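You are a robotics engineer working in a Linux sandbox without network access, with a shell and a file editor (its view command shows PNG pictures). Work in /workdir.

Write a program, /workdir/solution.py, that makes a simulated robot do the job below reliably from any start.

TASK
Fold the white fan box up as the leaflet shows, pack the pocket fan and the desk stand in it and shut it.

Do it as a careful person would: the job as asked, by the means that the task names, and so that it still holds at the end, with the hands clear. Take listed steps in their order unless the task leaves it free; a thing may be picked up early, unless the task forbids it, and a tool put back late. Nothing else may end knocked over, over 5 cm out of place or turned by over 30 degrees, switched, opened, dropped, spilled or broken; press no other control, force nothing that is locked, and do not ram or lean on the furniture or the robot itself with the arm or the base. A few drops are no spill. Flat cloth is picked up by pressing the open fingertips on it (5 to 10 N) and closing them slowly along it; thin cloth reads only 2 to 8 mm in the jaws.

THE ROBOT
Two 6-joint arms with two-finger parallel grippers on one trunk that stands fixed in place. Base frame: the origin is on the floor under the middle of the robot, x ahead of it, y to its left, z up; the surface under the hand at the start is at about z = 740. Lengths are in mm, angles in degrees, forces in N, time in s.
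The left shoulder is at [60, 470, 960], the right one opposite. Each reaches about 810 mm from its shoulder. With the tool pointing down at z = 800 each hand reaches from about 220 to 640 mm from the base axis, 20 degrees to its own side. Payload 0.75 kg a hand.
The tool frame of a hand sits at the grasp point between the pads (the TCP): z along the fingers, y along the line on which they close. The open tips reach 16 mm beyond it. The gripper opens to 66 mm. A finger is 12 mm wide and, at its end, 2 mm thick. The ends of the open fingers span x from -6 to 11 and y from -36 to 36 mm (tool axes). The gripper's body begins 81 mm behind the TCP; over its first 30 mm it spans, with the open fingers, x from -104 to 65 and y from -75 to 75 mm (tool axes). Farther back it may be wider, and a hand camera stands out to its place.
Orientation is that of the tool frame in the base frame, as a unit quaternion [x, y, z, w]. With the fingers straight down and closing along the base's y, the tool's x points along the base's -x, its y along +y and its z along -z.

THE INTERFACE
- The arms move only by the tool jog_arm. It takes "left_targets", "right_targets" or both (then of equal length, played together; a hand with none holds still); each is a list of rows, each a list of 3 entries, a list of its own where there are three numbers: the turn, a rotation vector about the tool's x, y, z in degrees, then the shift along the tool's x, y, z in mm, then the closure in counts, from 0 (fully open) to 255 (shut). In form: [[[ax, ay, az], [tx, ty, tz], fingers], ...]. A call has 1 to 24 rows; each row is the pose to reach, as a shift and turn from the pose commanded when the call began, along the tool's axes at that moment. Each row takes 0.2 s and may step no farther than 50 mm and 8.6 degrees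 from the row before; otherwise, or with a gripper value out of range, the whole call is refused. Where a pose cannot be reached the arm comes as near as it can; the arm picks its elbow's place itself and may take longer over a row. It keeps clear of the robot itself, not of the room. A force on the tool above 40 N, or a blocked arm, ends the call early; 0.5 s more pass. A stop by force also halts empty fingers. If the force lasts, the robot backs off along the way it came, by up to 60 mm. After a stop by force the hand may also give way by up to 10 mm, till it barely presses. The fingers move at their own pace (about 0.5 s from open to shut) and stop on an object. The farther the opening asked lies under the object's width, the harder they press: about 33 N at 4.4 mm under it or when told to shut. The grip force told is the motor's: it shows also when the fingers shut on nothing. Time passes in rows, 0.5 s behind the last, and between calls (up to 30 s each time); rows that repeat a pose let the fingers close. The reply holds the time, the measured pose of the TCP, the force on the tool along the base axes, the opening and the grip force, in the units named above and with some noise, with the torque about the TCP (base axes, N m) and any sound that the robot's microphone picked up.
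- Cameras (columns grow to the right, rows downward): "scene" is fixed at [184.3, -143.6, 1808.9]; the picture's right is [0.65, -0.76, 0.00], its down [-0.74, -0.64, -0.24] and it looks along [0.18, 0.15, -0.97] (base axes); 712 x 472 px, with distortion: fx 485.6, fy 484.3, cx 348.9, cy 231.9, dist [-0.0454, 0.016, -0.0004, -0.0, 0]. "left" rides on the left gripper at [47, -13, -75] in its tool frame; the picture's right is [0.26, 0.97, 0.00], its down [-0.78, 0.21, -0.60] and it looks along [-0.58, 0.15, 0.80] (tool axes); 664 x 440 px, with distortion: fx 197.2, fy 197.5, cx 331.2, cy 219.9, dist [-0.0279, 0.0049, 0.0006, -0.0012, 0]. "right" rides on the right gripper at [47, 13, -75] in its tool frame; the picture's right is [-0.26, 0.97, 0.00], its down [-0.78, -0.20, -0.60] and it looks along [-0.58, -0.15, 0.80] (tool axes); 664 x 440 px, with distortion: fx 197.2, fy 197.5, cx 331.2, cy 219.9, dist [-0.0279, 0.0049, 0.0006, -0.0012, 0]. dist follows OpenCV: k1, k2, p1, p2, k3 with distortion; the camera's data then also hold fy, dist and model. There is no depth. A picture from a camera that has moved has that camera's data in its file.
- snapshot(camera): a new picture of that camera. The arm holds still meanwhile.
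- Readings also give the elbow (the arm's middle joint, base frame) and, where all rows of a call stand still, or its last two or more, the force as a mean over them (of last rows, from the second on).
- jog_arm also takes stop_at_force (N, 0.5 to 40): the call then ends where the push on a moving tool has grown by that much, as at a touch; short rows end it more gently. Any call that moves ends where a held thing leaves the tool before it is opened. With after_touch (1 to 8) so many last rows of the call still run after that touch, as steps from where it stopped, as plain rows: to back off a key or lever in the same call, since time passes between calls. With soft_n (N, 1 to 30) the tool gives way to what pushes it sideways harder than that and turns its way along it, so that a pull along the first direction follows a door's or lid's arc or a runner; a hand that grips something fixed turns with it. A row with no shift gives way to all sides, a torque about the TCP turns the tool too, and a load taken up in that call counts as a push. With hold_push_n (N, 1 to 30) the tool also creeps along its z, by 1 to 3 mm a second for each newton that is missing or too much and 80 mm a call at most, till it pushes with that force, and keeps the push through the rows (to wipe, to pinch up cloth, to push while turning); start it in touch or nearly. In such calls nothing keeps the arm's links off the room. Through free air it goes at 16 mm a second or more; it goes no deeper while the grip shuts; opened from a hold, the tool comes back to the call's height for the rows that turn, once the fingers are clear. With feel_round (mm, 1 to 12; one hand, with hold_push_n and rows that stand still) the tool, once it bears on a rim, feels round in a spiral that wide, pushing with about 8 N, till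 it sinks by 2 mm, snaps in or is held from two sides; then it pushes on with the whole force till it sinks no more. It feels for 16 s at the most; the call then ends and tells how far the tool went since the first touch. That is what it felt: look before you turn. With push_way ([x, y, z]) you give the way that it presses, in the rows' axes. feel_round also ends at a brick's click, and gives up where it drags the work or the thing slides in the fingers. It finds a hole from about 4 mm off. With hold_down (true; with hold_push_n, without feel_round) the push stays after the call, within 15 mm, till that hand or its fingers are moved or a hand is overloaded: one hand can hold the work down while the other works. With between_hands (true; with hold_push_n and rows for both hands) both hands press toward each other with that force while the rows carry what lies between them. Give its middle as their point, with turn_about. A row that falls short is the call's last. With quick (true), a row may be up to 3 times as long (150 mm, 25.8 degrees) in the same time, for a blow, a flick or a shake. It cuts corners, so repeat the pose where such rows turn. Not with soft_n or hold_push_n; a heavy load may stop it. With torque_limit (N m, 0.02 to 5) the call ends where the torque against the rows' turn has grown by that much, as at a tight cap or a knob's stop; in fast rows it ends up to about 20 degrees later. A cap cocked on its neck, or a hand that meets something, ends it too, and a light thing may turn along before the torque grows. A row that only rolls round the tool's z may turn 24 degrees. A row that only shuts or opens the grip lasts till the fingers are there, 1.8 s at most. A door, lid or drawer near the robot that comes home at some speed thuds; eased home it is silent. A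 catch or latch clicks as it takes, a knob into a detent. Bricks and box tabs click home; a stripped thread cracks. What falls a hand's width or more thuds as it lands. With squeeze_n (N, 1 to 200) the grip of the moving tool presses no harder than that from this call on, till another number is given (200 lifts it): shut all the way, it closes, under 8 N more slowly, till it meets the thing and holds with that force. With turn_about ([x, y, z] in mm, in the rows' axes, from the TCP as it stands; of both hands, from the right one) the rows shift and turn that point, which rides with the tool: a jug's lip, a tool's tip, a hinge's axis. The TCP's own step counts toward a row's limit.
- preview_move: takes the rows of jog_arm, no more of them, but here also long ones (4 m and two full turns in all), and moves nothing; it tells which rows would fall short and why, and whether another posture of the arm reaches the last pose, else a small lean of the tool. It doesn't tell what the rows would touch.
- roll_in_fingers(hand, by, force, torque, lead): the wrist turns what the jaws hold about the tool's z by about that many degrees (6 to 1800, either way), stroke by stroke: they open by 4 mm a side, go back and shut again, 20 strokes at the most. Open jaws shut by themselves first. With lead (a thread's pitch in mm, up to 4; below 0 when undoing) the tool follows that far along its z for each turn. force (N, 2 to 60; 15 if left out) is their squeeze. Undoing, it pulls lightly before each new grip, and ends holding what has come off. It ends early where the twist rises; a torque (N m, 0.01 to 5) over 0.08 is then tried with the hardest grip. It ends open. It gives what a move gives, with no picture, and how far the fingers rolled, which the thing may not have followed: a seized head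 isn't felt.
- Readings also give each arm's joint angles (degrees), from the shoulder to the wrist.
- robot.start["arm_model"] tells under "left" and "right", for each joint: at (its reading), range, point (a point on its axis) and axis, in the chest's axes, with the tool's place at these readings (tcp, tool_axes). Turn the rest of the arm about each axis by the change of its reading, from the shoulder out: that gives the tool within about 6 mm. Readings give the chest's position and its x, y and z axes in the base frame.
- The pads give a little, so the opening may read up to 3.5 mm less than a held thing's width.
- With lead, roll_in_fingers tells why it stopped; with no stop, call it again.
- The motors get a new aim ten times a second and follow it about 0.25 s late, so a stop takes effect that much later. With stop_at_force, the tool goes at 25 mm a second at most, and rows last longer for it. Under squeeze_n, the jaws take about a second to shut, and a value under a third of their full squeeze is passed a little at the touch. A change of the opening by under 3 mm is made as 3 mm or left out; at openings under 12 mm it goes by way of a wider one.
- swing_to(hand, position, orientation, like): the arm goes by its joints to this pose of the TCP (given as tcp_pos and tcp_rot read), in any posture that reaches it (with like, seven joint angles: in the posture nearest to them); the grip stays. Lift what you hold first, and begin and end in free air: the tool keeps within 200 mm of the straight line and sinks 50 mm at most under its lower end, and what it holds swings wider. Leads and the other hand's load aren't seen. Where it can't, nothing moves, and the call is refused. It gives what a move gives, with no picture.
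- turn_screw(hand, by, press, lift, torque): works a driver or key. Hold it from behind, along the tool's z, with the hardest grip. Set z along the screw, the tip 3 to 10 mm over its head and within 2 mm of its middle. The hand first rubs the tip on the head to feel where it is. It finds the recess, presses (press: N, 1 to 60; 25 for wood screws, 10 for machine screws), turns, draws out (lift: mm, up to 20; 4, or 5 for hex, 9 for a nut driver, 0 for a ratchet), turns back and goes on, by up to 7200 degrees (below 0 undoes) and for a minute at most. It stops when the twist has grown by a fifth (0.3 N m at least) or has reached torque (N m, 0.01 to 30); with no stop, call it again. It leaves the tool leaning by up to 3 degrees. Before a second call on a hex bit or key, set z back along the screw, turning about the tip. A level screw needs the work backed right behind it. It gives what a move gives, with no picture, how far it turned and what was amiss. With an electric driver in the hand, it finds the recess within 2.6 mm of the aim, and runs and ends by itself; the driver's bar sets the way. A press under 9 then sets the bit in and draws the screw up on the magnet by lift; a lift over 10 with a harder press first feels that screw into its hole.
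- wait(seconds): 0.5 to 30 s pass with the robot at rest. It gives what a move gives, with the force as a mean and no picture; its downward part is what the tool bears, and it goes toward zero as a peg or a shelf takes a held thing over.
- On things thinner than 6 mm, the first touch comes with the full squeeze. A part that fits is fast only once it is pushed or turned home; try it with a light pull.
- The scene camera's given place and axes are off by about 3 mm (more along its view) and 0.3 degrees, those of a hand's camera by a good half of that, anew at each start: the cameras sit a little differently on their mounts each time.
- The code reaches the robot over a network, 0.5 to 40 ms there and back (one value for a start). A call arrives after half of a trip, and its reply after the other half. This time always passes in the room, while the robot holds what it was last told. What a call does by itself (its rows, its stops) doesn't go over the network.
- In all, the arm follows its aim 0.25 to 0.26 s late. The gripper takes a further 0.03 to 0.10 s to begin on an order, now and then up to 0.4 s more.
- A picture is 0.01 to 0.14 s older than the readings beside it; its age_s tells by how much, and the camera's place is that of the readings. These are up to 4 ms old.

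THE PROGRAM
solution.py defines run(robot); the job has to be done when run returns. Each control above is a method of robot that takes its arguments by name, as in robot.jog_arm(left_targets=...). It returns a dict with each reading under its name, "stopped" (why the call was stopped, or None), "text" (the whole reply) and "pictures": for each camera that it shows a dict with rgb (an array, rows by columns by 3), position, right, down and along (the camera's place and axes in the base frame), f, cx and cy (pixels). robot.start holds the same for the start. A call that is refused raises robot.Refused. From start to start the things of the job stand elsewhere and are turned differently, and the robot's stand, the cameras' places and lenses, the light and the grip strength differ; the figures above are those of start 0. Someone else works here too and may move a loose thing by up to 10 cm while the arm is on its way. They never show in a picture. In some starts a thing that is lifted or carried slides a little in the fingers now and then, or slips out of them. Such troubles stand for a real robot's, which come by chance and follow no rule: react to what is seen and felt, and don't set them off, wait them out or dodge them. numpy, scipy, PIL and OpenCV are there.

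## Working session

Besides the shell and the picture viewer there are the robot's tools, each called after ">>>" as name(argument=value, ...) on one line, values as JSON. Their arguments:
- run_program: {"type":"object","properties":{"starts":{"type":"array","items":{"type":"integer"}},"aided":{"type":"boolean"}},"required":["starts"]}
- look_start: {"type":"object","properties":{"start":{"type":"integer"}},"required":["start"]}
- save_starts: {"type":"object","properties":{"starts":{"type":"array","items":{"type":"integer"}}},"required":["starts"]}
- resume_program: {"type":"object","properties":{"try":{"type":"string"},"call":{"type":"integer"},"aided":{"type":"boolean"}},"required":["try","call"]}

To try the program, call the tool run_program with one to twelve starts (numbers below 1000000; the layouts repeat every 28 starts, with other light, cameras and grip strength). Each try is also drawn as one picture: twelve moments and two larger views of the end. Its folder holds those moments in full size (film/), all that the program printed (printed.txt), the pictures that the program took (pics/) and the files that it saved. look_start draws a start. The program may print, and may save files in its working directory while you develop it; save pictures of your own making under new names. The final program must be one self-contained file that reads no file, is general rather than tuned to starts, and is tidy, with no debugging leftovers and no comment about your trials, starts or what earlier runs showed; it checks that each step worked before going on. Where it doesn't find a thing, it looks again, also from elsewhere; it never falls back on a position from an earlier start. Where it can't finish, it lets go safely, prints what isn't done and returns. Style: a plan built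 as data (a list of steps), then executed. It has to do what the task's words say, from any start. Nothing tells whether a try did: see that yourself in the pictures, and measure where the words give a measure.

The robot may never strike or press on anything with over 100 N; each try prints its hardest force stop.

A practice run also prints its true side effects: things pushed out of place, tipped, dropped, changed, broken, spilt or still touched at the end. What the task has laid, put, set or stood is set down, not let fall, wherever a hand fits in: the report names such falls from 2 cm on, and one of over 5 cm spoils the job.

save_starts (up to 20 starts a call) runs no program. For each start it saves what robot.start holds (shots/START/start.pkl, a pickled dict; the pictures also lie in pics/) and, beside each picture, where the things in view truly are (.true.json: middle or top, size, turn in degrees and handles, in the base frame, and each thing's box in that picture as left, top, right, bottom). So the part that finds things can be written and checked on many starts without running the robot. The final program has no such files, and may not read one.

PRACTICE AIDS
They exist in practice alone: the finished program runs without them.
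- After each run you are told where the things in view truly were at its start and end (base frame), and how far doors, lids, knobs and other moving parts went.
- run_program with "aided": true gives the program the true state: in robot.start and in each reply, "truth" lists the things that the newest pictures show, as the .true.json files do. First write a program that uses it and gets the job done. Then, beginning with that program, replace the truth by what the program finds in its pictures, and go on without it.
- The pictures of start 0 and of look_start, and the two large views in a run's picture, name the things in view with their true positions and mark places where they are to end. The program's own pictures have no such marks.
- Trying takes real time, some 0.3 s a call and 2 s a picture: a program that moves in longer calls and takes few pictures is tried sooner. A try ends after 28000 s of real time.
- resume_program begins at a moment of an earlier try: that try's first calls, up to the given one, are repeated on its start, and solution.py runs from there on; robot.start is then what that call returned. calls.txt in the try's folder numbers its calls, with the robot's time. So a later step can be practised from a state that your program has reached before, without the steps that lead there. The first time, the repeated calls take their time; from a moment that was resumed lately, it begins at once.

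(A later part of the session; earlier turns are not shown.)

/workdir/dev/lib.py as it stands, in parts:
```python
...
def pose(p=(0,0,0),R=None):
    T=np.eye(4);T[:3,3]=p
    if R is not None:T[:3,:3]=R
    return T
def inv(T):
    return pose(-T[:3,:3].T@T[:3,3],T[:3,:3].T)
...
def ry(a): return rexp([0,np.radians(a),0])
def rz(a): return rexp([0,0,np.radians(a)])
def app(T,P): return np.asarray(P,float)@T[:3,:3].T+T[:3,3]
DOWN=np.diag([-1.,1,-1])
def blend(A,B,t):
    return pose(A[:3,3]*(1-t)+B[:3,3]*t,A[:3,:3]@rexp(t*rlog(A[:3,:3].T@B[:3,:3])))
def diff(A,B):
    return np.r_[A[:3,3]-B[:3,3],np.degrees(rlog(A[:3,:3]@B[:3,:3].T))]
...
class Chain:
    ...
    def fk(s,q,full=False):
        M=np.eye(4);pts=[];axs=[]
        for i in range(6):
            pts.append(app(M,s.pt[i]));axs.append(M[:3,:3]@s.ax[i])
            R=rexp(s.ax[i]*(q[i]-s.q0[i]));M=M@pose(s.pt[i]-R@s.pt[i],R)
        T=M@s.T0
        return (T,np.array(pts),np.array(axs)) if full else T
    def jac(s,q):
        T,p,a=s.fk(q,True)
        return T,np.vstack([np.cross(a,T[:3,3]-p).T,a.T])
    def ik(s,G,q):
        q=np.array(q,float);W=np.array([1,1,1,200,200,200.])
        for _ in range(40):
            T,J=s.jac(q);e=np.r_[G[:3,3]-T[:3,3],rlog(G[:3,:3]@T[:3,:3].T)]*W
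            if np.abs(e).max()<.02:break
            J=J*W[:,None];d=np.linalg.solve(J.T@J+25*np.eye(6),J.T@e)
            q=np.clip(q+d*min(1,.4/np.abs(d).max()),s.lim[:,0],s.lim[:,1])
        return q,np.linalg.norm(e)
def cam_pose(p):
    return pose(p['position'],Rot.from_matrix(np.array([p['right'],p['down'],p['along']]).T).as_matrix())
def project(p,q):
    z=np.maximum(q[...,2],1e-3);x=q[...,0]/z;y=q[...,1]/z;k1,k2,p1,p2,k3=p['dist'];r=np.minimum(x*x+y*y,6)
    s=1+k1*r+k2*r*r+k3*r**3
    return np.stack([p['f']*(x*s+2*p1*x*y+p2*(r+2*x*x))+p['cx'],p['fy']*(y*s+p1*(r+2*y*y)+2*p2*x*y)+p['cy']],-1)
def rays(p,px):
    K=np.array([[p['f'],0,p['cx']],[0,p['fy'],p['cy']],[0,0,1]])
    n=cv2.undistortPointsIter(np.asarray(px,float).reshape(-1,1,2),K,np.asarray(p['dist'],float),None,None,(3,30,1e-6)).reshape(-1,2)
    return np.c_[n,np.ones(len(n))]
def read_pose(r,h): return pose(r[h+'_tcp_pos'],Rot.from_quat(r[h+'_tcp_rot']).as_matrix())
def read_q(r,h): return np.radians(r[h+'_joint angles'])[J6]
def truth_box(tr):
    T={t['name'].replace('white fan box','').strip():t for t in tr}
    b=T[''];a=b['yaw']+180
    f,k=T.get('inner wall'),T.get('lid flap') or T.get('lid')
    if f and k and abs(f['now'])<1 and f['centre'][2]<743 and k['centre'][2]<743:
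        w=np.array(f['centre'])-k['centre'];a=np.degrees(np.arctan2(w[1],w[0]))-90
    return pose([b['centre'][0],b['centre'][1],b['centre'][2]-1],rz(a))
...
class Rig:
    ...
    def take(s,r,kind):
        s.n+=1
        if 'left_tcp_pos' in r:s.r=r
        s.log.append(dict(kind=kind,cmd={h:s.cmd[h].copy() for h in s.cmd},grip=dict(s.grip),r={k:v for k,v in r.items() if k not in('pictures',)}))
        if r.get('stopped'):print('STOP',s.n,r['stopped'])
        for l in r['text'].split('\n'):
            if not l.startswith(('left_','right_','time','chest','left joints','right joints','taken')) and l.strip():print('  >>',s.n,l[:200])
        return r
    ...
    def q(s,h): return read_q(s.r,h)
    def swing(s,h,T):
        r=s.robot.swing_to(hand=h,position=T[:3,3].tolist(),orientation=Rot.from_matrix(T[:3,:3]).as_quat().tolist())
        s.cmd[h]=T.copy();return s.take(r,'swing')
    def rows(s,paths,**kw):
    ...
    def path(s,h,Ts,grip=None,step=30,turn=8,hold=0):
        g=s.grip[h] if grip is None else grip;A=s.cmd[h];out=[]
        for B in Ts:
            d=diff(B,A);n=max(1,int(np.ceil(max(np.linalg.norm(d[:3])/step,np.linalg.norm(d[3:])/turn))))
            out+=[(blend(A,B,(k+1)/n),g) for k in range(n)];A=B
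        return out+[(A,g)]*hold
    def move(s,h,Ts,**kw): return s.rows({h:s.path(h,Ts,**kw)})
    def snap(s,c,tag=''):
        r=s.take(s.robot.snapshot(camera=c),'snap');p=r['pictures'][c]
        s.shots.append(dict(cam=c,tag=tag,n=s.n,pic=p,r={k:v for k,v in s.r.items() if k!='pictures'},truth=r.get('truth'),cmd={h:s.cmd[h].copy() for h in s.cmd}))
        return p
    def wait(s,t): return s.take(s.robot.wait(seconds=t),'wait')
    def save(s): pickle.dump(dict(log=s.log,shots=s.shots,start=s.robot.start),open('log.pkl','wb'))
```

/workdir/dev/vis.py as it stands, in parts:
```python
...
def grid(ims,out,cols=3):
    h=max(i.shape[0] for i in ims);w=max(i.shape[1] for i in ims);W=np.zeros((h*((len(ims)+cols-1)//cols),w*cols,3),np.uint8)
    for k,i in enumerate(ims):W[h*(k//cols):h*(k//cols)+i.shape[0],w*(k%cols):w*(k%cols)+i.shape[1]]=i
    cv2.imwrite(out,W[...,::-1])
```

```bash
cd /workdir
cat > solution.py <<'E'
import sys; sys.path.insert(0,'/workdir/dev')
from lib import *
def run(robot):
    g=Rig(robot)
    B=truth_box(robot.start['truth'])
    park={'left':pose([300,400,1000],DOWN),'right':pose([300,-400,1000],DOWN)}
    for h in park: g.swing(h,park[h])
    h='left';c=g.ch[h]
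    T=pose([400,100,860],rz(-30)@DOWN)
    g.move(h,[T]);q=c.ik(T,g.q(h))[0];q0=q.copy()
    for t in(.5,1,2,4,8,16): g.wait(t)
    def go(d,n=1):
        nonlocal q
        qs=[q+np.radians(d)*(k+1)/n for k in range(n)];q=qs[-1]
        g.rows({h:[(c.fk(x),0) for x in qs]})
    for sg in(1,-1,-1,1):
        for k in range(7): go(sg*np.array([.3,.5,-.5,.3,.3,.3]))
    for n in(2,4,12):
      for sg in(1,-1):
        go(sg*np.array([4,4,-4,4,4,4]),n);g.wait(.5);g.wait(1)
    # press on the blank
    P=app(B,[0,0,0]);R=rz(-30)@DOWN
    g.move(h,[pose(P+[0,0,70],R)],grip=255,hold=2)
    for z in(50,40,30,25,20,15,10,5,0,-5,0,5,10,15,20,25,30,40,50):
        g.move(h,[pose(P+[0,0,z],R)])
    g.move(h,[pose(P+[0,0,120],R)],grip=0)
    # other hand's fingers
    Tl=pose([380,90,900],rz(-90)@DOWN)
    g.move(h,[Tl],hold=2)
    h='right'
    for gl in(0,255):
      for yaw in(-90,-45,0):
        g.move('left',[pose([380,90,900],rz(yaw)@DOWN)],grip=gl,hold=2)
        g.move(h,[pose([380,-50,905],rz(90)@ry(-45)@DOWN)],hold=2)
        g.snap(h,'other')
    g.save()
E
```

```text
(no output)
```

>>> run_program(starts=[21], aided=true)

```text
start 21: the program ran to its end; ended at 131 s after 95 calls; force stops 1, the hardest at 41 N; side effects: none; picture: runs/005_start21/film.png
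truly, at the start (base frame, mm): white fan box middle [393.0, 94.0, 741.0], turned -178.0 degrees; pocket fan middle [329.0, 394.0, 751.0], turned 43.0 degrees; white fan box inside top [393.0, 93.0, 743.0], turned -178.0 degrees; desk stand middle [471.0, -259.0, 748.0], turned -125.0 degrees; white fan box inner wall middle [388.0, 244.0, 741.0], turned to -0.0 degrees (shut 90.0, open 0.0); white fan box wall top middle [389.0, 215.0, 741.0], turned to -0.0 degrees (shut 90.0, open 0.0); white fan box front wall middle [390.0, 185.0, 741.0], turned to -0.0 degrees (shut 90.0, open 0.0); white fan box left front ear middle [543.0, 189.0, 741.0], turned to -0.0 degrees (shut 90.0, open 0.0); white fan box right back ear middle [243.0, -1.0, 741.0], turned to 0.0 degrees (shut 90.0, open 0.0); white fan box right lid wing middle [258.0, -90.0, 741.0], turned to 0.0 degrees (shut 90.0, open 0.0); white fan box back wall middle [396.0, 4.0, 741.0], turned to -0.0 degrees (shut 90.0, open 0.0); white fan box right side middle [240.0, 89.0, 741.0], turned to 0.0 degrees (shut 90.0, open 0.0); white fan box lid middle [399.0, -82.0, 741.0], turned to -0.0 degrees (shut 90.0, open 0.0); white fan box left side middle [546.0, 99.0, 741.0], turned to 0.0 degrees (shut 90.0, open 0.0); white fan box lid flap middle [402.0, -163.0, 741.0], turned to -0.0 degrees (shut 90.0, open 0.0); white fan box right front ear middle [237.0, 179.0, 741.0], turned to -0.0 degrees (shut 90.0, open 0.0)
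truly, at the end (base frame, mm): white fan box middle [399.0, 90.0, 742.0], turned -178.0 degrees; pocket fan middle [329.0, 394.0, 751.0], turned 43.0 degrees; white fan box inside top [399.0, 88.0, 743.0], turned -178.0 degrees; desk stand middle [471.0, -259.0, 748.0], turned -125.0 degrees; white fan box lid middle [404.0, -86.0, 742.0], turned to -0.0 degrees (shut 90.0, open 0.0); white fan box back wall middle [402.0, -1.0, 742.0], turned to 0.0 degrees (shut 90.0, open 0.0); white fan box lid flap middle [407.0, -167.0, 742.0], turned to 0.0 degrees (shut 90.0, open 0.0); white fan box right lid wing middle [263.0, -94.0, 742.0], turned to 0.0 degrees (shut 90.0, open 0.0); white fan box front wall middle [396.0, 181.0, 742.0], turned to 0.0 degrees (shut 90.0, open 0.0); white fan box right back ear middle [249.0, -5.0, 742.0], turned to 0.0 degrees (shut 90.0, open 0.0); white fan box wall top middle [395.0, 210.0, 742.0], turned to 0.0 degrees (shut 90.0, open 0.0); white fan box right side middle [246.0, 85.0, 742.0], turned to 0.0 degrees (shut 90.0, open 0.0); white fan box inner wall middle [394.0, 240.0, 742.0], turned to -0.0 degrees (shut 90.0, open 0.0); white fan box left lid wing middle [546.0, -85.0, 742.0], turned to 0.0 degrees (shut 90.0, open 0.0); white fan box right front ear middle [243.0, 175.0, 742.0], turned to 0.0 degrees (shut 90.0, open 0.0); white fan box left back ear middle [555.0, 5.0, 742.0], turned to 0.0 degrees (shut 90.0, open 0.0)
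truly, parts that move: white fan box inner wall turns from 90 (shut) to 0 (open) degrees: -0 at the start, -0 to -0 on the way, -0 at the end; white fan box wall top turns from 90 (shut) to 0 (open) degrees: -0 at the start, -0 to -0 on the way, 0 at the end; white fan box front wall turns from 90 (shut) to 0 (open) degrees: -0 at the start, -0 to -0 on the way, 0 at the end; white fan box left front ear turns from 90 (shut) to 0 (open) degrees: -0 at the start, -0 to -0 on the way, 0 at the end; white fan box right back ear turns from 90 (shut) to 0 (open) degrees: 0 at the start, 0 to 0 on the way, 0 at the end; white fan box right lid wing turns from 90 (shut) to 0 (open) degrees: 0 at the start, 0 to 0 on the way, 0 at the end; white fan box back wall turns from 90 (shut) to 0 (open) degrees: -0 at the start, -0 to -0 on the way, 0 at the end; white fan box right side turns from 90 (shut) to 0 (open) degrees: 0 at the start, 0 to 0 on the way, 0 at the end
STOP 66 stopped in row 1 (left hand): the force on the tool passed its limit at 41 N (the readings are from after the stop); the commanded pose is now the measured one
  >> 66 stops so far: 1, the hardest at 41 N
  >> 66 stopped in row 1 (left hand): the force on the tool passed its limit at 41 N (the readings are from after the stop); the commanded pose is now the measured one
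  >> 67 stops so far: 1, the hardest at 41 N
  >> 68 stops so far: 1, the hardest at 41 N
  >> 69 stops so far: 1, the hardest at 41 N
  >> 70 stops so far: 1, the hardest at 41 N
  >> 71 stops so far: 1, the hardest at 41 N
  >> 72 stops so far: 1, the hardest at 41 N
  >> 73 stops so far: 1, the hardest at 41 N
  >> 74 stops so far: 1, the hardest at 41 N
  >> 75 stops so far: 1, the hardest at 41 N
  >> 76 stops so far: 1, the hardest at 41 N
  >> 77 stops so far: 1, the hardest at 41 N
  >> 78 stops so far: 1, the hardest at 41 N
  >> 79 stops so far: 1, the hardest at 41 N
  >> 81 stops so far: 1, the hardest at 41 N
  >> 82 stops so far: 1, the hardest at 41 N
  >> 84 stops so far: 1, the hardest at 41 N
  >> 85 stops so far: 1, the hardest at 41 N
  >> 87 stops so far: 1, the hardest at 41 N
  >> 88 stops so far: 1, the hardest at 41 N
  >> 90 stops so far: 1, the hardest at 41 N
  >> 91 stops so far: 1, the hardest at 41 N
  >> 93 stops so far: 1, the hardest at 41 N
  >> 94 stops so far: 1, the hardest at 41 N
```

```bash
cd /workdir; cat > /tmp/b.py <<'E'
import sys,glob; sys.path.insert(0,'/workdir/dev')
from vis import *
np.set_printoptions(precision=2)
L=pickle.load(open(sorted(glob.glob('/workdir/runs/*_start21/log.pkl'))[-1],'rb'))
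h='left';c=Chain(L['start']['arm_model'][h]);q0=None
for k,e in enumerate(L['log'][2:76]):
    r=e['r'];q=c.ik(read_pose(r,h),read_q(r,h))[0];qc=c.ik(e['cmd'][h],q)[0]
    if q0 is None:q0=qc
    T,J=c.jac(q);J[:3]/=1000
    tau=J.T@np.r_[r[h+'_ft_force'],r[h+'_ft_torque']]
    if k<53:print(k,e['kind'][0],r['time'],'%.1f'%np.degrees(qc-q0)[1],np.degrees(read_q(r,h)-qc),tau[:3].round(1))
    else:print(k,e['cmd'][h][:3,3].round(0),r[h+'_tcp_pos'],r[h+'_ft_force'],np.degrees(q-qc).round(1),tau[:5].round(1))
grid([s['pic']['rgb'][::-1,::-1] for s in L['shots']],'/tmp/m.png',3)
E
ulimit -v 2500000; export OMP_NUM_THREADS=1; timeout 300 python3 /tmp/b.py
```

```text
0 j 6.6 0.0 [-0.11  0.35  0.59 -0.01  0.32  0.34] [-0.5  0.7  2.7]
1 w 7.6 0.0 [-0.11  0.45  0.59 -0.01  0.32  0.04] [-0.4  0.1  1.6]
2 w 9.2 0.0 [-0.11  0.45  0.49 -0.01  0.22  0.04] [-0.5  0.1  1.5]
3 w 11.7 0.0 [-0.11  0.45  0.49 -0.01  0.22  0.04] [-0.2 -0.1  1. ]
4 w 16.2 0.0 [-0.11  0.45  0.39 -0.01  0.22  0.04] [-0.1 -0.1  0.8]
5 w 24.8 0.0 [-0.11  0.55  0.39 -0.01  0.12  0.04] [-0.7 -0.3  0.4]
6 w 41.3 -0.0 [-0.01  0.65  0.29 -0.01  0.12  0.04] [ 0.1 -0.9 -0.1]
7 j 42.1 0.5 [-0.01  0.35  0.79 -0.31 -0.08  0.04] [0.2 0.9 3.1]
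8 j 42.8 1.0 [-0.21 -0.05  1.29 -0.21 -0.38 -0.26] [-0.1  0.3  1.8]
9 j 43.6 1.5 [-0.11  0.35  0.79 -0.21  0.12 -0.36] [-0.   0.9  3. ]
10 j 44.3 2.0 [-0.11  0.25  1.09 -0.31 -0.18 -0.06] [0.1 1.  3.3]
11 j 45.1 2.5 [-0.01  0.25  1.09 -0.31 -0.48 -0.16] [-0.2  0.9  3.2]
12 j 45.8 3.0 [-0.31  0.35  0.99 -0.11 -0.38 -0.26] [0.2 1.4 3.3]
13 j 46.6 3.5 [-0.01  0.05  1.39 -0.31 -0.58 -0.06] [-0.4  0.2  2. ]
14 j 47.3 3.0 [ 0.09  0.55  0.89 -0.01 -0.28  0.24] [-0.   0.5  1.5]
15 j 48.1 2.5 [ 0.09  1.05  0.39  0.29 -0.08  0.24] [ 0.2 -0.7 -1.3]
16 j 48.8 2.0 [ 0.09  1.55  0.29  0.19 -0.08  0.04] [-0.6 -0.5 -2.5]
17 j 49.6 1.5 [ 0.09  2.05 -0.21  0.19  0.22  0.24] [-0.2  0.3 -1.9]
18 j 50.3 1.0 [ 0.19  1.95  0.19  0.19 -0.08  0.44] [-0.2 -0.4 -3.6]
19 j 51.0 0.5 [ 0.09  1.95  0.19  0.29 -0.08  0.14] [-0.3 -0.4 -3.5]
20 j 51.8 -0.0 [0.09 2.15 0.09 0.29 0.02 0.24] [-0.3 -0.1 -3.3]
21 j 52.5 -0.5 [ 0.19  2.15 -0.01  0.29  0.12 -0.06] [ 0.  -0.  -3.2]
22 j 53.3 -1.0 [ 0.09  1.95 -0.01  0.29  0.22  0.04] [ 0.4  0.1 -3.3]
23 j 54.0 -1.5 [0.09 2.05 0.09 0.39 0.22 0.24] [-0.2 -0.4 -3.5]
24 j 54.8 -2.0 [-0.01  2.05 -0.01  0.39  0.22 -0.06] [ 0.4 -0.4 -3.7]
25 j 55.5 -2.5 [0.09 1.95 0.09 0.49 0.22 0.14] [ 0.2 -0.1 -3.3]
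26 j 56.3 -3.0 [ 0.19  2.05 -0.01  0.19  0.22  0.14] [-0.  -0.2 -3.1]
27 j 57.0 -3.5 [0.09 1.95 0.09 0.39 0.12 0.24] [ 0.   0.4 -3.1]
28 j 57.8 -3.0 [-0.11  1.45  0.59 -0.01 -0.38 -0.06] [-0.1 -0.1 -2.3]
29 j 58.5 -2.5 [-0.01  0.95  0.99 -0.21 -0.28 -0.06] [0.2 1.3 2.3]
30 j 59.5 -2.0 [-0.01  0.45  0.99 -0.11 -0.28 -0.06] [0.2 0.7 3. ]
31 j 60.3 -1.5 [-0.01  0.25  1.09 -0.21 -0.28  0.04] [-0.3  0.4  2.6]
32 j 61.1 -1.0 [-0.11  0.25  1.29 -0.21 -0.58 -0.16] [-1.   0.8  2.8]
33 j 61.8 -0.5 [-0.21  0.45  1.09 -0.21 -0.18 -0.36] [0.  0.6 2.7]
34 j 62.6 -0.0 [-0.21  0.25  1.19 -0.31 -0.38 -0.16] [-0.   0.3  2.7]
35 j 63.5 4.0 [ 0.09  0.35  0.89 -0.21 -0.28 -0.16] [0.4 1.3 3.3]
36 w 64.6 4.0 [ 0.09  0.35  0.79 -0.11 -0.28 -0.16] [-0.1  0.5  2.4]
37 w 66.1 4.0 [ 0.09  0.35  0.79 -0.11 -0.28 -0.16] [-0.2  0.5  2.5]
38 j 67.0 -0.0 [-0.11  2.25 -0.41  0.29  0.62  0.24] [ 0.2 -0.1 -3. ]
39 w 68.1 -0.0 [-0.11  2.15 -0.31  0.19  0.52  0.14] [-0.3 -0.1 -2.7]
40 w 69.6 -0.0 [-0.11  2.15 -0.31  0.19  0.52  0.14] [-0.  -0.  -2.8]
41 j 71.0 4.0 [-0.01  0.25  0.99 -0.41 -0.28  0.04] [-0.   1.3  3.4]
42 w 72.0 4.0 [-0.01  0.25  0.89 -0.41 -0.18  0.04] [0.1 0.7 2.7]
43 w 73.5 4.0 [-0.01  0.35  0.89 -0.31 -0.18  0.04] [-0.1  0.4  2.6]
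44 j 74.9 -0.0 [ 0.09  2.25 -0.61 -0.01  0.62  0.34] [-0.  -0.1 -3.4]
45 w 75.9 -0.0 [ 0.09  2.25 -0.61 -0.01  0.62  0.34] [ 0.2 -0.6 -3.2]
46 w 77.5 -0.0 [ 0.09  2.25 -0.51 -0.01  0.62  0.34] [-0.2 -0.1 -2.6]
47 j 80.4 4.0 [-0.31  0.35  0.89 -0.01 -0.28 -0.26] [0.3 1.1 3.1]
48 w 81.5 4.0 [-0.21  0.35  0.89 -0.01 -0.18 -0.26] [0.1 1.4 3.2]
49 w 83.0 4.0 [-0.21  0.35  0.79 -0.01 -0.18 -0.26] [0.1 0.4 2.4]
50 j 86.0 -0.0 [ 0.09  1.85  0.39  0.19 -0.08  0.24] [ 0.   0.1 -2.7]
51 w 87.0 -0.0 [ 0.09  1.75  0.39  0.19 -0.08  0.24] [-0.1  0.4 -1.9]
52 w 88.5 -0.0 [ 0.09  1.75  0.39  0.19 -0.08  0.24] [ 0.   0.4 -1.9]
53 [393.  94. 810.] [391.0, 94.9, 806.6] [1.5, -1.8, 3.8] [ 0.2  0.4  0.  -0.1  0.2  0.2] [ 0.  -2.  -1.5  0.1 -0.2]
54 [393.  94. 790.] [391.2, 94.6, 786.8] [0.9, -1.9, 2.7] [ 0.2  0.4 -0.1 -0.1  0.3  0.3] [ 0.3 -1.5 -1.2  0.2 -0.2]
55 [393.  94. 780.] [391.3, 94.5, 776.9] [1.3, -1.3, 2.7] [ 0.2  0.5 -0.2 -0.1  0.4  0.3] [-0.1 -1.5 -1.1  0.  -0.1]
56 [393.  94. 770.] [390.6, 95.4, 767.7] [2.2, -1.2, 3.6] [ 0.2  0.2  0.2 -0.1  0.3  0.3] [-0.5 -2.  -1.5 -0.1 -0.2]
57 [393.  94. 765.] [390.4, 95.7, 761.8] [0.8, -0.7, 3.0] [ 0.1  0.2  0.3 -0.1  0.1  0.3] [-0.1 -1.5 -0.9  0.1  0. ]
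58 [393.  94. 760.] [390.1, 95.8, 759.5] [-2.3, 1.7, 9.4] [ 0.2 -0.1  0.3 -0.3  0.5  0.4] [ 0.3 -3.8 -1.   0.2  0.9]
59 [393.  94. 755.] [390.5, 95.4, 759.4] [-5.5, 5.9, 18.3] [ 0.2 -0.6  0.2 -0.2  1.   0.3] [ 0.1 -7.2 -1.2  0.1  2. ]
60 [393.  94. 750.] [391.1, 94.7, 759.4] [-9.4, 11.0, 24.4] [ 0.2 -1.2  0.3 -0.3  1.2  0.4] [-0.1 -8.9 -0.2  0.   3.3]
61 [393.  94. 745.] [392.7, 92.7, 759.0] [-12.0, 12.4, 30.2] [ 0.2 -1.7  0.2 -0.2  1.2  0.4] [  0.4 -11.3  -0.7   0.2   3.8]
62 [393.  94. 740.] [394.1, 91.1, 759.2] [-10.9, 12.5, 34.0] [ 0.2 -2.2 -0.  -0.2  1.5  0.4] [ -0.1 -13.4  -1.9   0.    3.7]
63 [393.  94. 735.] [393.9, 88.7, 759.7] [2.7, -2.5, -0.5] [ 0.4 -2.8  0.1 -0.1  1.6  0.5] [-0.2 -0.4 -1.2 -0.  -0.7]
64 [393.  94. 740.] [393.8, 89.9, 759.8] [1.7, -3.1, -2.8] [ 0.3 -2.3  0.  -0.1  1.3  0.4] [ 0.3  0.5 -0.8  0.2 -0.9]
65 [393.  94. 745.] [392.6, 91.3, 759.6] [5.3, -6.1, -5.6] [ 0.3 -1.6 -0.1 -0.1  1.4  0.4] [-0.1  1.  -1.8  0.1 -1.8]
66 [393.  94. 750.] [392.9, 91.4, 765.5] [6.6, -8.6, -4.2] [ 0.3 -1.7 -0.1 -0.2  1.4  0.5] [ 0.3 -0.2 -3.2  0.2 -2.4]
67 [393.  94. 755.] [392.6, 92.0, 769.3] [5.2, -6.1, -4.8] [ 0.2 -1.6 -0.  -0.1  1.3  0.4] [ 0.   0.7 -1.9  0.1 -1.8]
68 [393.  94. 760.] [392.1, 92.3, 773.4] [4.9, -4.2, -5.4] [ 0.3 -1.5 -0.1 -0.2  1.4  0.4] [-0.5  1.3 -1.2 -0.1 -1.5]
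69 [393.  94. 765.] [391.5, 93.0, 777.5] [2.1, -3.1, -5.0] [ 0.3 -1.4 -0.  -0.3  1.5  0.6] [ 0.2  1.6 -0.3  0.1 -1. ]
70 [393.  94. 770.] [391.9, 92.6, 783.6] [4.2, -4.7, -4.5] [ 0.3 -1.6  0.1 -0.2  1.2  0.5] [-0.1  0.9 -1.4  0.  -1.5]
71 [393.  94. 780.] [391.2, 93.8, 792.2] [2.4, -3.2, -5.0] [ 0.2 -1.4 -0.  -0.2  1.5  0.5] [ 0.1  1.6 -0.3  0.1 -1. ]
72 [393.  94. 790.] [390.4, 94.8, 801.3] [-0.5, -0.2, -4.9] [ 0.3 -1.4  0.2 -0.3  1.5  0.5] [ 0.2  2.2  1.1  0.2 -0.2]
73 [393.  94. 860.] [390.3, 95.3, 872.2] [-0.6, 0.0, -5.0] [ 0.2 -1.1 -0.5 -0.1  2.1  0.3] [ 0.2  2.3  1.3  0.1 -0.2]
```

View /tmp/m.png

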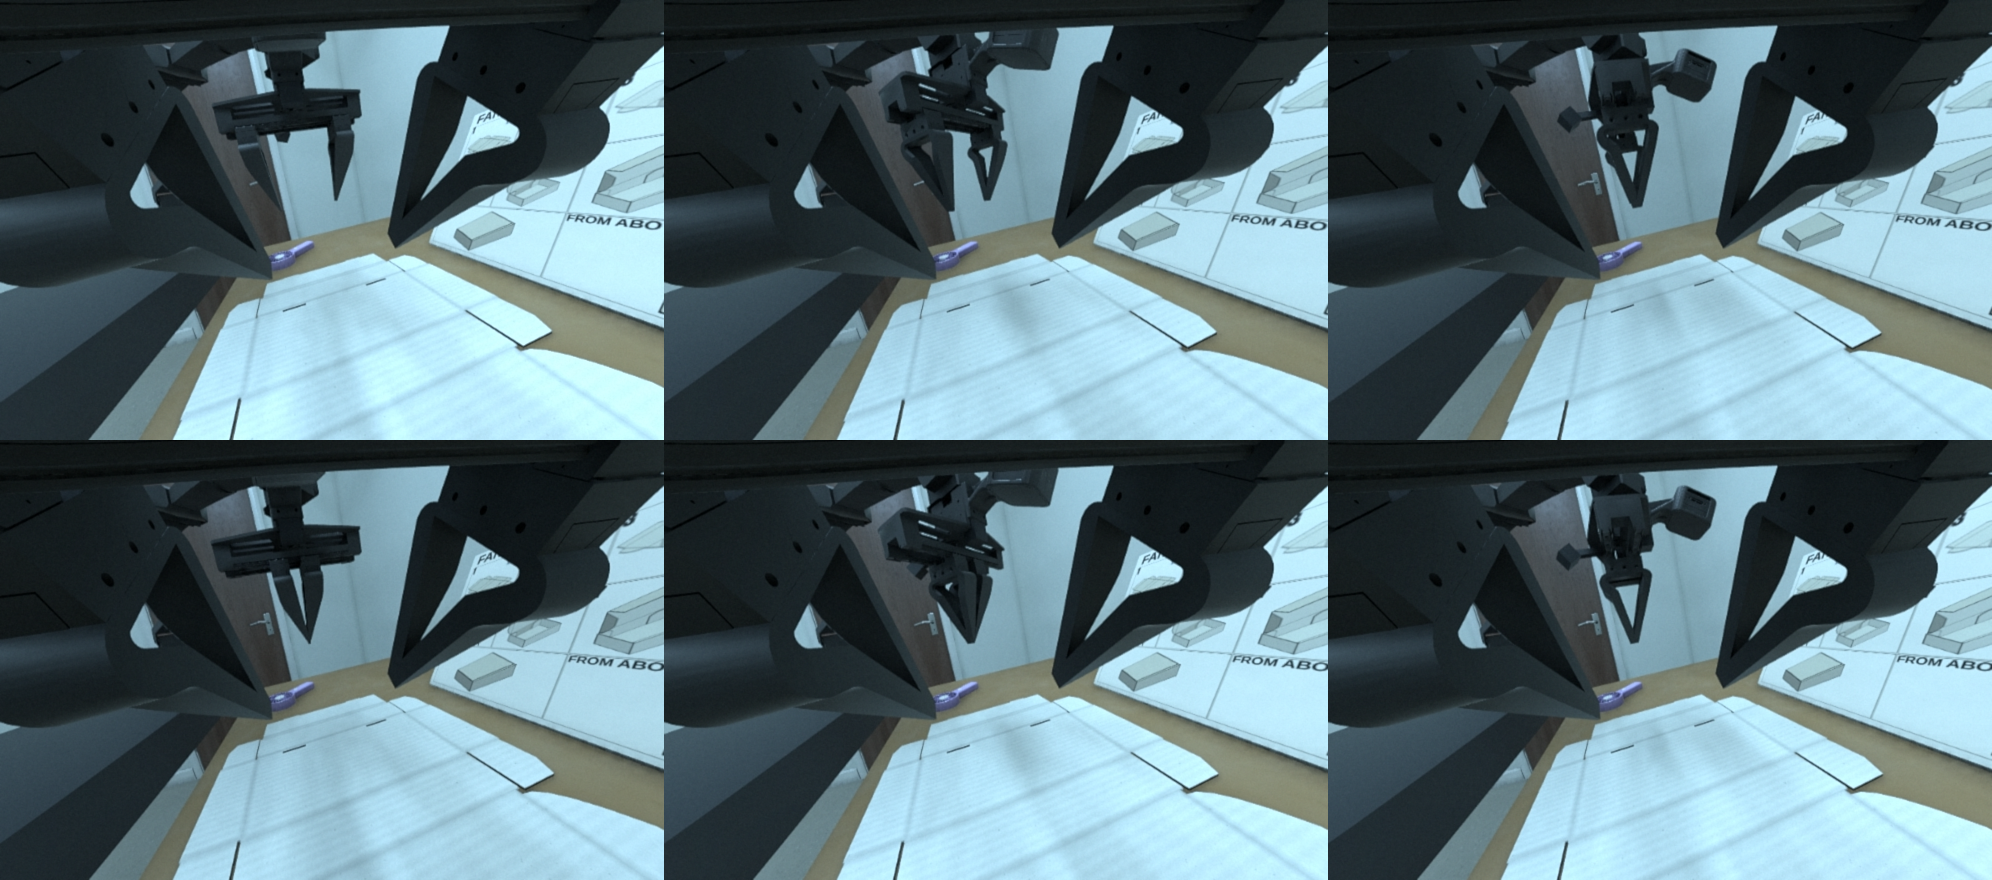

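```bash
cd /workdir; sed -i "s/'right joints','taken')) and/'right joints','taken','stop')) and/" dev/lib.py; cat > /tmp/b.py <<'E'
import sys; sys.path.insert(0,'/workdir/dev')
from vis import *
np.set_printoptions(precision=3)
def grav(c,q):
    T,p,a=c.fk(q,True)
    ms=[(0.8,(p[1]+p[2])/2,1),(0.75,(p[2]*.4+p[3]*.6),2),(0.4,(p[3]+p[4])/2,3),(0.1,(p[4]+p[5])/2,4),(0.8,app(T,[-15,0,-95]),5)]
    t=np.zeros(6)
    for m,x,j in ms:
        for i in range(j+1):t[i]+=a[i]@np.cross(x-p[i],[0,0,-9.81*m])/1000
    return t
for st,h in((21,'left'),(21,'right'),(6,'left'),(6,'right'),(1,'left')):
    L=pickle.load(open(f'/workdir/runs/004_start{st}/log.pkl','rb'));c=Chain(L['start']['arm_model'][h])
    E,G,S=[],[],[];prev=None
    for e in L['log']:
        if e['kind']=='snap':continue
        r=e['r'];T=e['cmd'][h];q=read_q(r,h)
        if prev is not None and np.abs(diff(T,prev)).max()>20 and 'reach' not in r['text'] and e['kind']=='jog':
            qc=c.ik(T,q)[0];d=diff(T,prev);n=max(np.linalg.norm(d[:3])/40,np.linalg.norm(d[3:])/8)
            qb=c.ik(blend(prev,T,1-1/n),qc)[0]
            E.append(np.degrees(q-qc));G.append(grav(c,q));S.append(np.degrees(qc-qb))
        prev=T
    E,G,S=map(np.array,(E,G,S));print(st,h,len(E))
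    for j in range(6):
        k=np.abs(S[:,j])>.5;s=np.sign(S[k,j])
        A=np.c_[G[k,j],-s] if j else np.c_[-s]
        x=np.linalg.lstsq(A,E[k,j],rcond=None)[0];A2=np.c_[A,-s*np.abs(G[k,j]),np.ones(k.sum()),S[k,j]];x2=np.linalg.lstsq(A2,E[k,j],rcond=None)[0]
        print('   ',j,k.sum(),x,'%.2f'%(A@x-E[k,j]).std(),x2,'%.2f'%(A2@x2-E[k,j]).std())
E
ulimit -v 2500000; export OMP_NUM_THREADS=1; timeout 300 python3 /tmp/b.py
```

```text
21 left 23
    0 18 [0.06] 0.14 [ 0.057 -0.    -0.02  -0.002] 0.14
    1 15 [0.111 0.927] 0.17 [ 0.039 -0.22   0.108  0.819 -0.006] 0.15
    2 19 [0.117 0.58 ] 0.33 [ 0.144  1.577 -0.259 -0.096 -0.014] 0.31
    3 23 [0.597 0.194] 0.14 [ 0.894  0.249 -0.933 -0.05  -0.029] 0.10
    4 18 [0.688 0.272] 0.20 [ 0.535  0.173  0.126 -0.014 -0.015] 0.19
    5 20 [0.588 0.227] 0.14 [ 1.054  0.41  -4.327 -0.059  0.011] 0.12
21 right 23
    0 17 [0.] 0.13 [-0.042 -0.    -0.013 -0.022] 0.13
    1 22 [0.11  0.865] 0.30 [ 0.043 -1.092  0.181  0.825 -0.003] 0.23
    2 22 [0.157 0.344] 0.44 [ 0.617  3.784 -0.757 -2.073  0.004] 0.40
    3 21 [0.737 0.027] 0.21 [ 0.653 -0.002  0.578  0.022  0.029] 0.18
    4 20 [0.081 0.352] 0.26 [ 0.547  0.506 -0.454 -0.132  0.022] 0.23
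    5 22 [0.892 0.124] 0.23 [ 0.7    0.214 -1.911  0.015  0.005] 0.22
6 left 23
    0 18 [0.024] 0.13 [0.03  0.    0.048 0.004] 0.13
    1 15 [0.119 0.846] 0.16 [ 0.259  1.455 -0.056 -1.409 -0.025] 0.08
    2 18 [0.098 0.437] 0.26 [ 0.279  0.417 -0.021 -0.769 -0.013] 0.24
    3 23 [0.605 0.157] 0.14 [ 0.906  0.256 -0.794 -0.083 -0.009] 0.12
    4 18 [-0.054  0.198] 0.20 [-0.441  0.016  0.491  0.007 -0.021] 0.18
    5 21 [1.444 0.253] 0.20 [ 0.465 -0.041  1.975 -0.026 -0.046] 0.17
6 right 23
    0 18 [-0.003] 0.10 [-0.073  0.    -0.004 -0.031] 0.09
    1 21 [0.119 0.88 ] 0.29 [ 0.121 -0.032  0.08   0.055 -0.027] 0.25
    2 22 [0.102 0.51 ] 0.33 [-0.301  1.297 -0.199  1.789 -0.021] 0.31
    3 20 [0.645 0.16 ] 0.23 [0.589 0.142 0.373 0.007 0.015] 0.22
    4 21 [0.046 0.28 ] 0.20 [-0.056  0.552 -0.722  0.093  0.012] 0.18
    5 22 [1.747 0.08 ] 0.22 [ 1.489  0.044  0.617  0.018 -0.003] 0.22
1 left 22
    0 16 [0.054] 0.13 [ 0.212  0.    -0.034  0.099] 0.06
    1 21 [0.113 0.947] 0.29 [ 0.018 -0.79   0.149  1.15  -0.029] 0.22
    2 21 [0.147 0.438] 0.47 [ 0.652 -1.266  0.324 -2.396 -0.026] 0.41
    3 20 [0.457 0.189] 0.17 [ 1.05   0.169 -0.76  -0.01  -0.017] 0.16
    4 21 [-0.254  0.177] 0.32 [ 0.307  0.063  0.141 -0.135 -0.019] 0.29
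    5 22 [0.793 0.08 ] 0.19 [ 1.236  0.226 -4.002 -0.052  0.005] 0.17
```

```bash
cd /workdir
cat > /tmp/b.py <<'E'
import sys; sys.path.insert(0,'/workdir/dev')
from vis import *
L=pickle.load(open('/workdir/runs/004_start21/log.pkl','rb'))
ims=[]
for s in L['shots']:
    if s['tag']=='finger' and s['cam']=='left':
        print(s['r']['left_grip_width'],(inv(read_pose(s['r'],'left'))@cam_pose(s['pic'])).round(3).tolist())
        im=(255*(s['pic']['rgb']/255.)**.45).astype(np.uint8)[140:440,40:640]
        im=cv2.resize(im,None,fx=2,fy=2,interpolation=cv2.INTER_CUBIC)
        for x in range(40,640,20):cv2.putText(im,str(x),((x-40)*2-8,14),0,.33,(255,0,0));cv2.line(im,((x-40)*2,0),((x-40)*2,4),(255,0,0))
        for x in range(140,440,20):cv2.putText(im,str(x),(5,(x-140)*2+4),0,.33,(255,0,0));cv2.line(im,(0,(x-140)*2),(4,(x-140)*2),(255,0,0))
        ims.append(im)
grid(ims[1:],'/tmp/m.png',1)
E
ulimit -v 2500000; export OMP_NUM_THREADS=1; timeout 300 python3 /tmp/b.py
```

```text
33.0 [[0.255, -0.776, -0.577, 46.626], [0.967, 0.205, 0.152, -13.405], [0.0, -0.597, 0.802, -76.093], [0.0, 0.0, 0.0, 1.0]]
0.0 [[0.255, -0.775, -0.578, 46.579], [0.967, 0.204, 0.152, -13.513], [-0.0, -0.598, 0.802, -76.102], [0.0, 0.0, 0.0, 1.0]]
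66.0 [[0.255, -0.776, -0.577, 46.529], [0.967, 0.205, 0.151, -13.365], [0.001, -0.596, 0.803, -76.249], [0.0, 0.0, 0.0, 1.0]]
```

View /tmp/m.png

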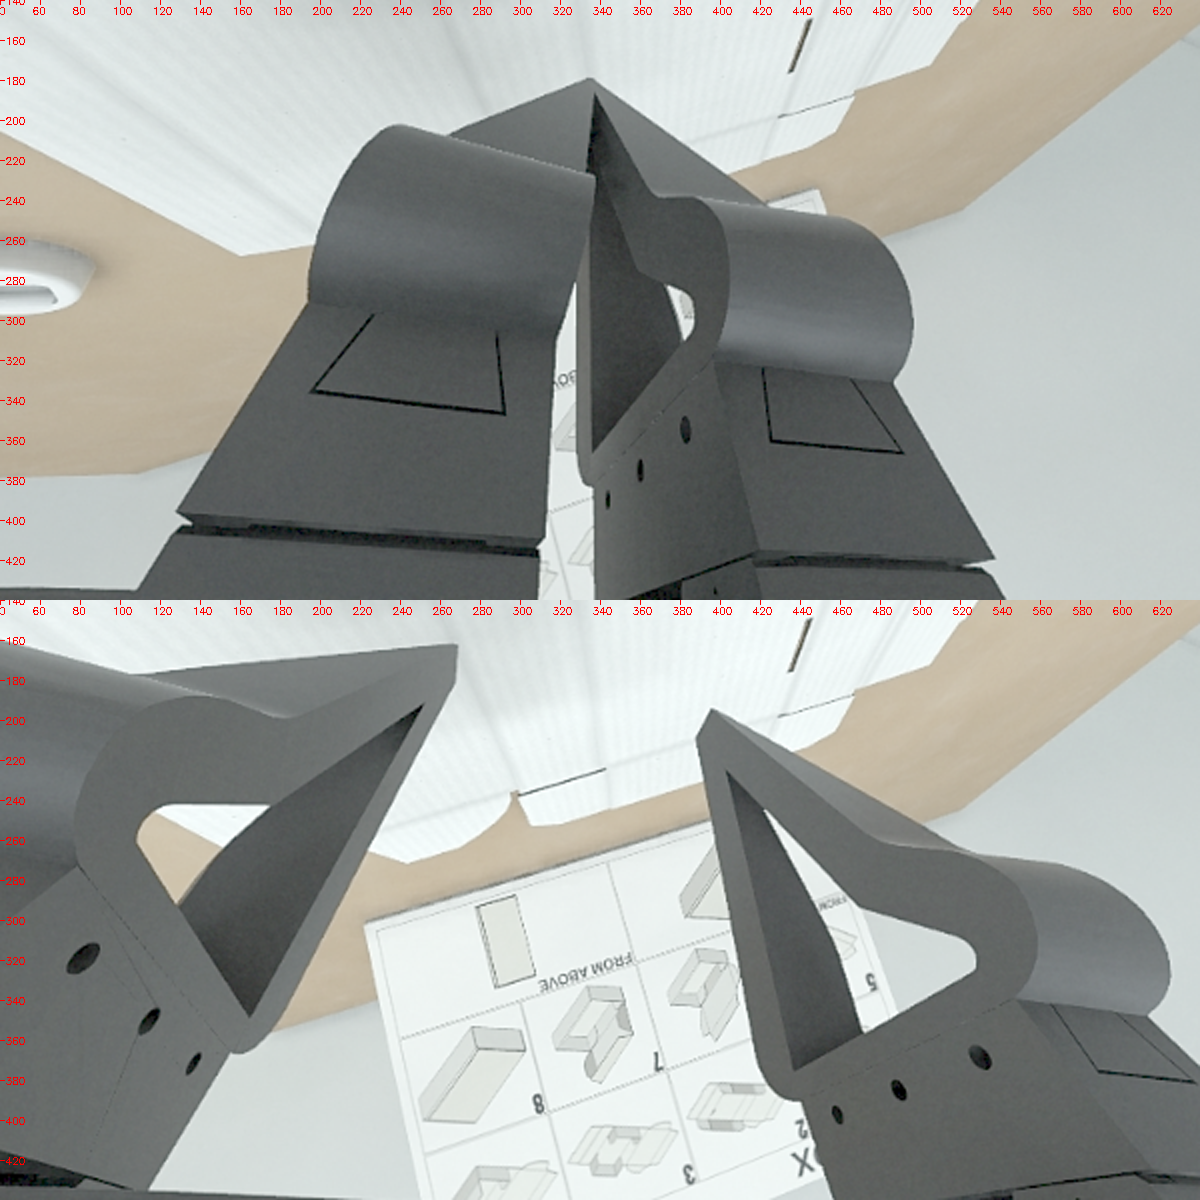

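```bash
cd /workdir; cat > /tmp/b.py <<'E'
import sys; sys.path.insert(0,'/workdir/dev')
from vis import *
L=pickle.load(open('/workdir/runs/004_start21/log.pkl','rb'))
s=[s for s in L['shots'] if s['tag']=='finger'][0];p=s['pic'];X=inv(read_pose(s['r'],'left'))@cam_pose(p)
def tri(obs):
    A=[];b=[]
    for px,dy,sg in obs:
        d=X[:3,:3]@rays(p,[px])[0];o=X[:3,3]-[0,sg*dy,0];d=d*[1,sg,1];o=o*[1,sg,1];d/=np.linalg.norm(d)
        M=np.eye(3)-np.outer(d,d);A.append(M);b.append(M@o)
    A=np.vstack(A);b=np.hstack(b);x=np.linalg.lstsq(A,b,rcond=None)[0];return x,np.abs(A@x-b).max().round(1)
print('tip +x',tri([((268,162),33,-1),((395.5,194),33,1),((335,178.5),0,1)]))
print('tip -x',tri([((267.5,181),33,-1),((388,209),33,1)]))
print('hole tip',tri([((250,191),33,-1),((403.5,225),33,1)]))
print('back -x',tri([((160,366),33,-1),((433,390),33,1),((333,383),0,1)]))
print('notch',tri([((187,199),33,-1),((477,260),33,1),((368,237),0,1)]))
print('screw',tri([((81,319),33,-1),((530,368),33,1),((382.5,354.5),0,1)]))
print('bulge root',tri([((79,272),33,-1),((548,339),33,1),((397,320),0,1),((318,307),0,-1)]))
print('bulge root out',tri([((613,350),33,1),((486,330),0,1),((195,291),0,-1)]))
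print('base out',tri([((536,419),0,1),((129,395),0,-1)]))
print('base in',tri([((418,415),0,1),((312,410),0,-1)]))
# tip pixel across starts
for st in range(12):
    d=pickle.load(open(f'/workdir/shots/{st}/start.pkl','rb'));p=d['pictures']['left'];X=inv(read_pose(d,'left'))@cam_pose(p)
    im=p['rgb'].max(-1)<55;sub=im[150:200,240:290];ys,xs=np.nonzero(cv2.morphologyEx(sub.astype(np.uint8),cv2.MORPH_OPEN,np.ones((2,2))));k=np.argmax(xs-ys)
    print(st,X[:3,3],X[:3,2].round(3).tolist(),xs[k]+240,ys[k]+150,project(p,app(inv(X),[5,-33,16])))
E
ulimit -v 2500000; export OMP_NUM_THREADS=1; timeout 300 python3 /tmp/b.py
```

```text
tip +x (array([ 5.9,  0.1, 16. ]), np.float64(1.0))
tip -x (array([-5.5,  1.1, 18.5]), np.float64(0.0))
hole tip (array([-3.8,  5. ,  2.7]), np.float64(0.0))
back -x (array([-23.4,   6.7, -58.8]), np.float64(1.3))
notch (array([ 16.7,   4.9, -38.5]), np.float64(0.8))
screw (array([ 10.8,   6.4, -62.7]), np.float64(1.0))
bulge root (array([ 16.7,   7.5, -59.2]), np.float64(0.9))
bulge root out (array([ 16.1,  26.4, -59.1]), np.float64(0.5))
base out (array([ 14.4,  27.5, -70.9]), np.float64(0.1))
base in (array([ 14.3,   7.3, -71. ]), np.float64(0.0))
0 [ 46.8 -11.5 -75.8] [-0.575, 0.154, 0.804] 265 163 [265.4 164.6]
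1 [ 48.5 -11.9 -75.6] [-0.577, 0.153, 0.802] 265 159 [266.3 167.8]
2 [ 46.  -11.8 -75.7] [-0.577, 0.155, 0.802] 268 161 [266.  162.7]
3 [ 48.5 -12.9 -75.7] [-0.576, 0.153, 0.803] 266 160 [268.4 168.6]
4 [ 48.2 -13.  -76.1] [-0.577, 0.153, 0.802] 270 157 [268.9 167.4]
5 [ 47.2 -13.7 -75.4] [-0.578, 0.153, 0.802] 266 160 [270.1 166.2]
6 [ 46.5 -12.1 -75.6] [-0.573, 0.154, 0.805] 273 157 [266.7 164.9]
7 [ 48.1 -12.6 -76. ] [-0.576, 0.154, 0.803] 267 160 [267.7 167.2]
8 [ 46.7 -11.4 -75.8] [-0.577, 0.155, 0.802] 270 165 [265.1 164. ]
9 [ 47.1 -13.3 -75.6] [-0.577, 0.153, 0.802] 270 165 [269.6 165.8]
10 [ 47.3 -13.4 -75.8] [-0.577, 0.153, 0.802] 266 158 [269.6 166.2]
11 [ 46.8 -13.9 -75.4] [-0.576, 0.151, 0.803] 265 160 [270.9 166. ]
```

```bash
cd /workdir
cat > /tmp/b.py <<'E'
import sys; sys.path.insert(0,'/workdir/dev')
from vis import *
ims=[];ims2=[]
yy,xx=np.meshgrid(700-np.arange(350)*4.,900-np.arange(225)*4.)
for st in range(28):
    best=None
    for s in (st,st+28):
        try:d=pickle.load(open(f'/workdir/shots/{s}/start.pkl','rb'))
        except:continue
        if best is None or d['pictures']['scene']['along'][2]<best['along'][2]:best=d['pictures']['scene']
    p=best
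    m=project(p,app(inv(cam_pose(p)),np.stack([xx,yy,0*xx+740],-1))).astype(np.float32)
    im=cv2.remap(p['rgb'],m[...,0],m[...,1],cv2.INTER_LINEAR)
    for x in(200,400,600):cv2.line(im,(0,(900-x)//4),(350,(900-x)//4),(255,0,0))
    cv2.line(im,(175,0),(175,225),(255,0,0));cv2.putText(im,str(st),(5,15),0,.5,(255,255,0))
    ims.append(im)
grid(ims,'/tmp/m.png',5)
# platform front edge: lines in pictures
obs=[]
for st in(1,6,9,10,11,13,18,21,3,19,7,8,17,4):
    p=pickle.load(open(f'/workdir/shots/{st}/start.pkl','rb'))['pictures']['scene'];C=cam_pose(p)
    xs=np.arange(60,220,.5);g=cv2.GaussianBlur(p['rgb'].astype(np.float32).mean(-1),(0,0),.6)
    P=np.stack(np.broadcast_arrays(xs[:,None],np.arange(-300,300,10.)[None],833.),-1);m=project(p,app(inv(C),P)).astype(np.float32)
    pr=np.median(cv2.remap(g,m[...,0],m[...,1],cv2.INTER_LINEAR),1);k=np.argmax(np.diff(np.log(pr)))
    obs.append((xs[k],(xs[k]-C[0,3])/(833-C[2,3])))
o=np.array(obs);print(o.T.round(2).tolist());print(np.polyfit(o[:,1],o[:,0],1))
E
ulimit -v 2500000; export OMP_NUM_THREADS=1; timeout 300 python3 /tmp/b.py
```

```text
[[185.5, 179.5, 174.0, 173.5, 176.0, 167.5, 195.0, 173.0, 178.0, 177.5, 188.5, 192.5, 187.5, 186.5], [0.07, -0.21, -0.08, -0.07, -0.18, -0.27, -0.28, -0.19, -0.22, -0.13, -0.04, 0.03, -0.14, -0.09]]
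[ 25.3 184.3]
```

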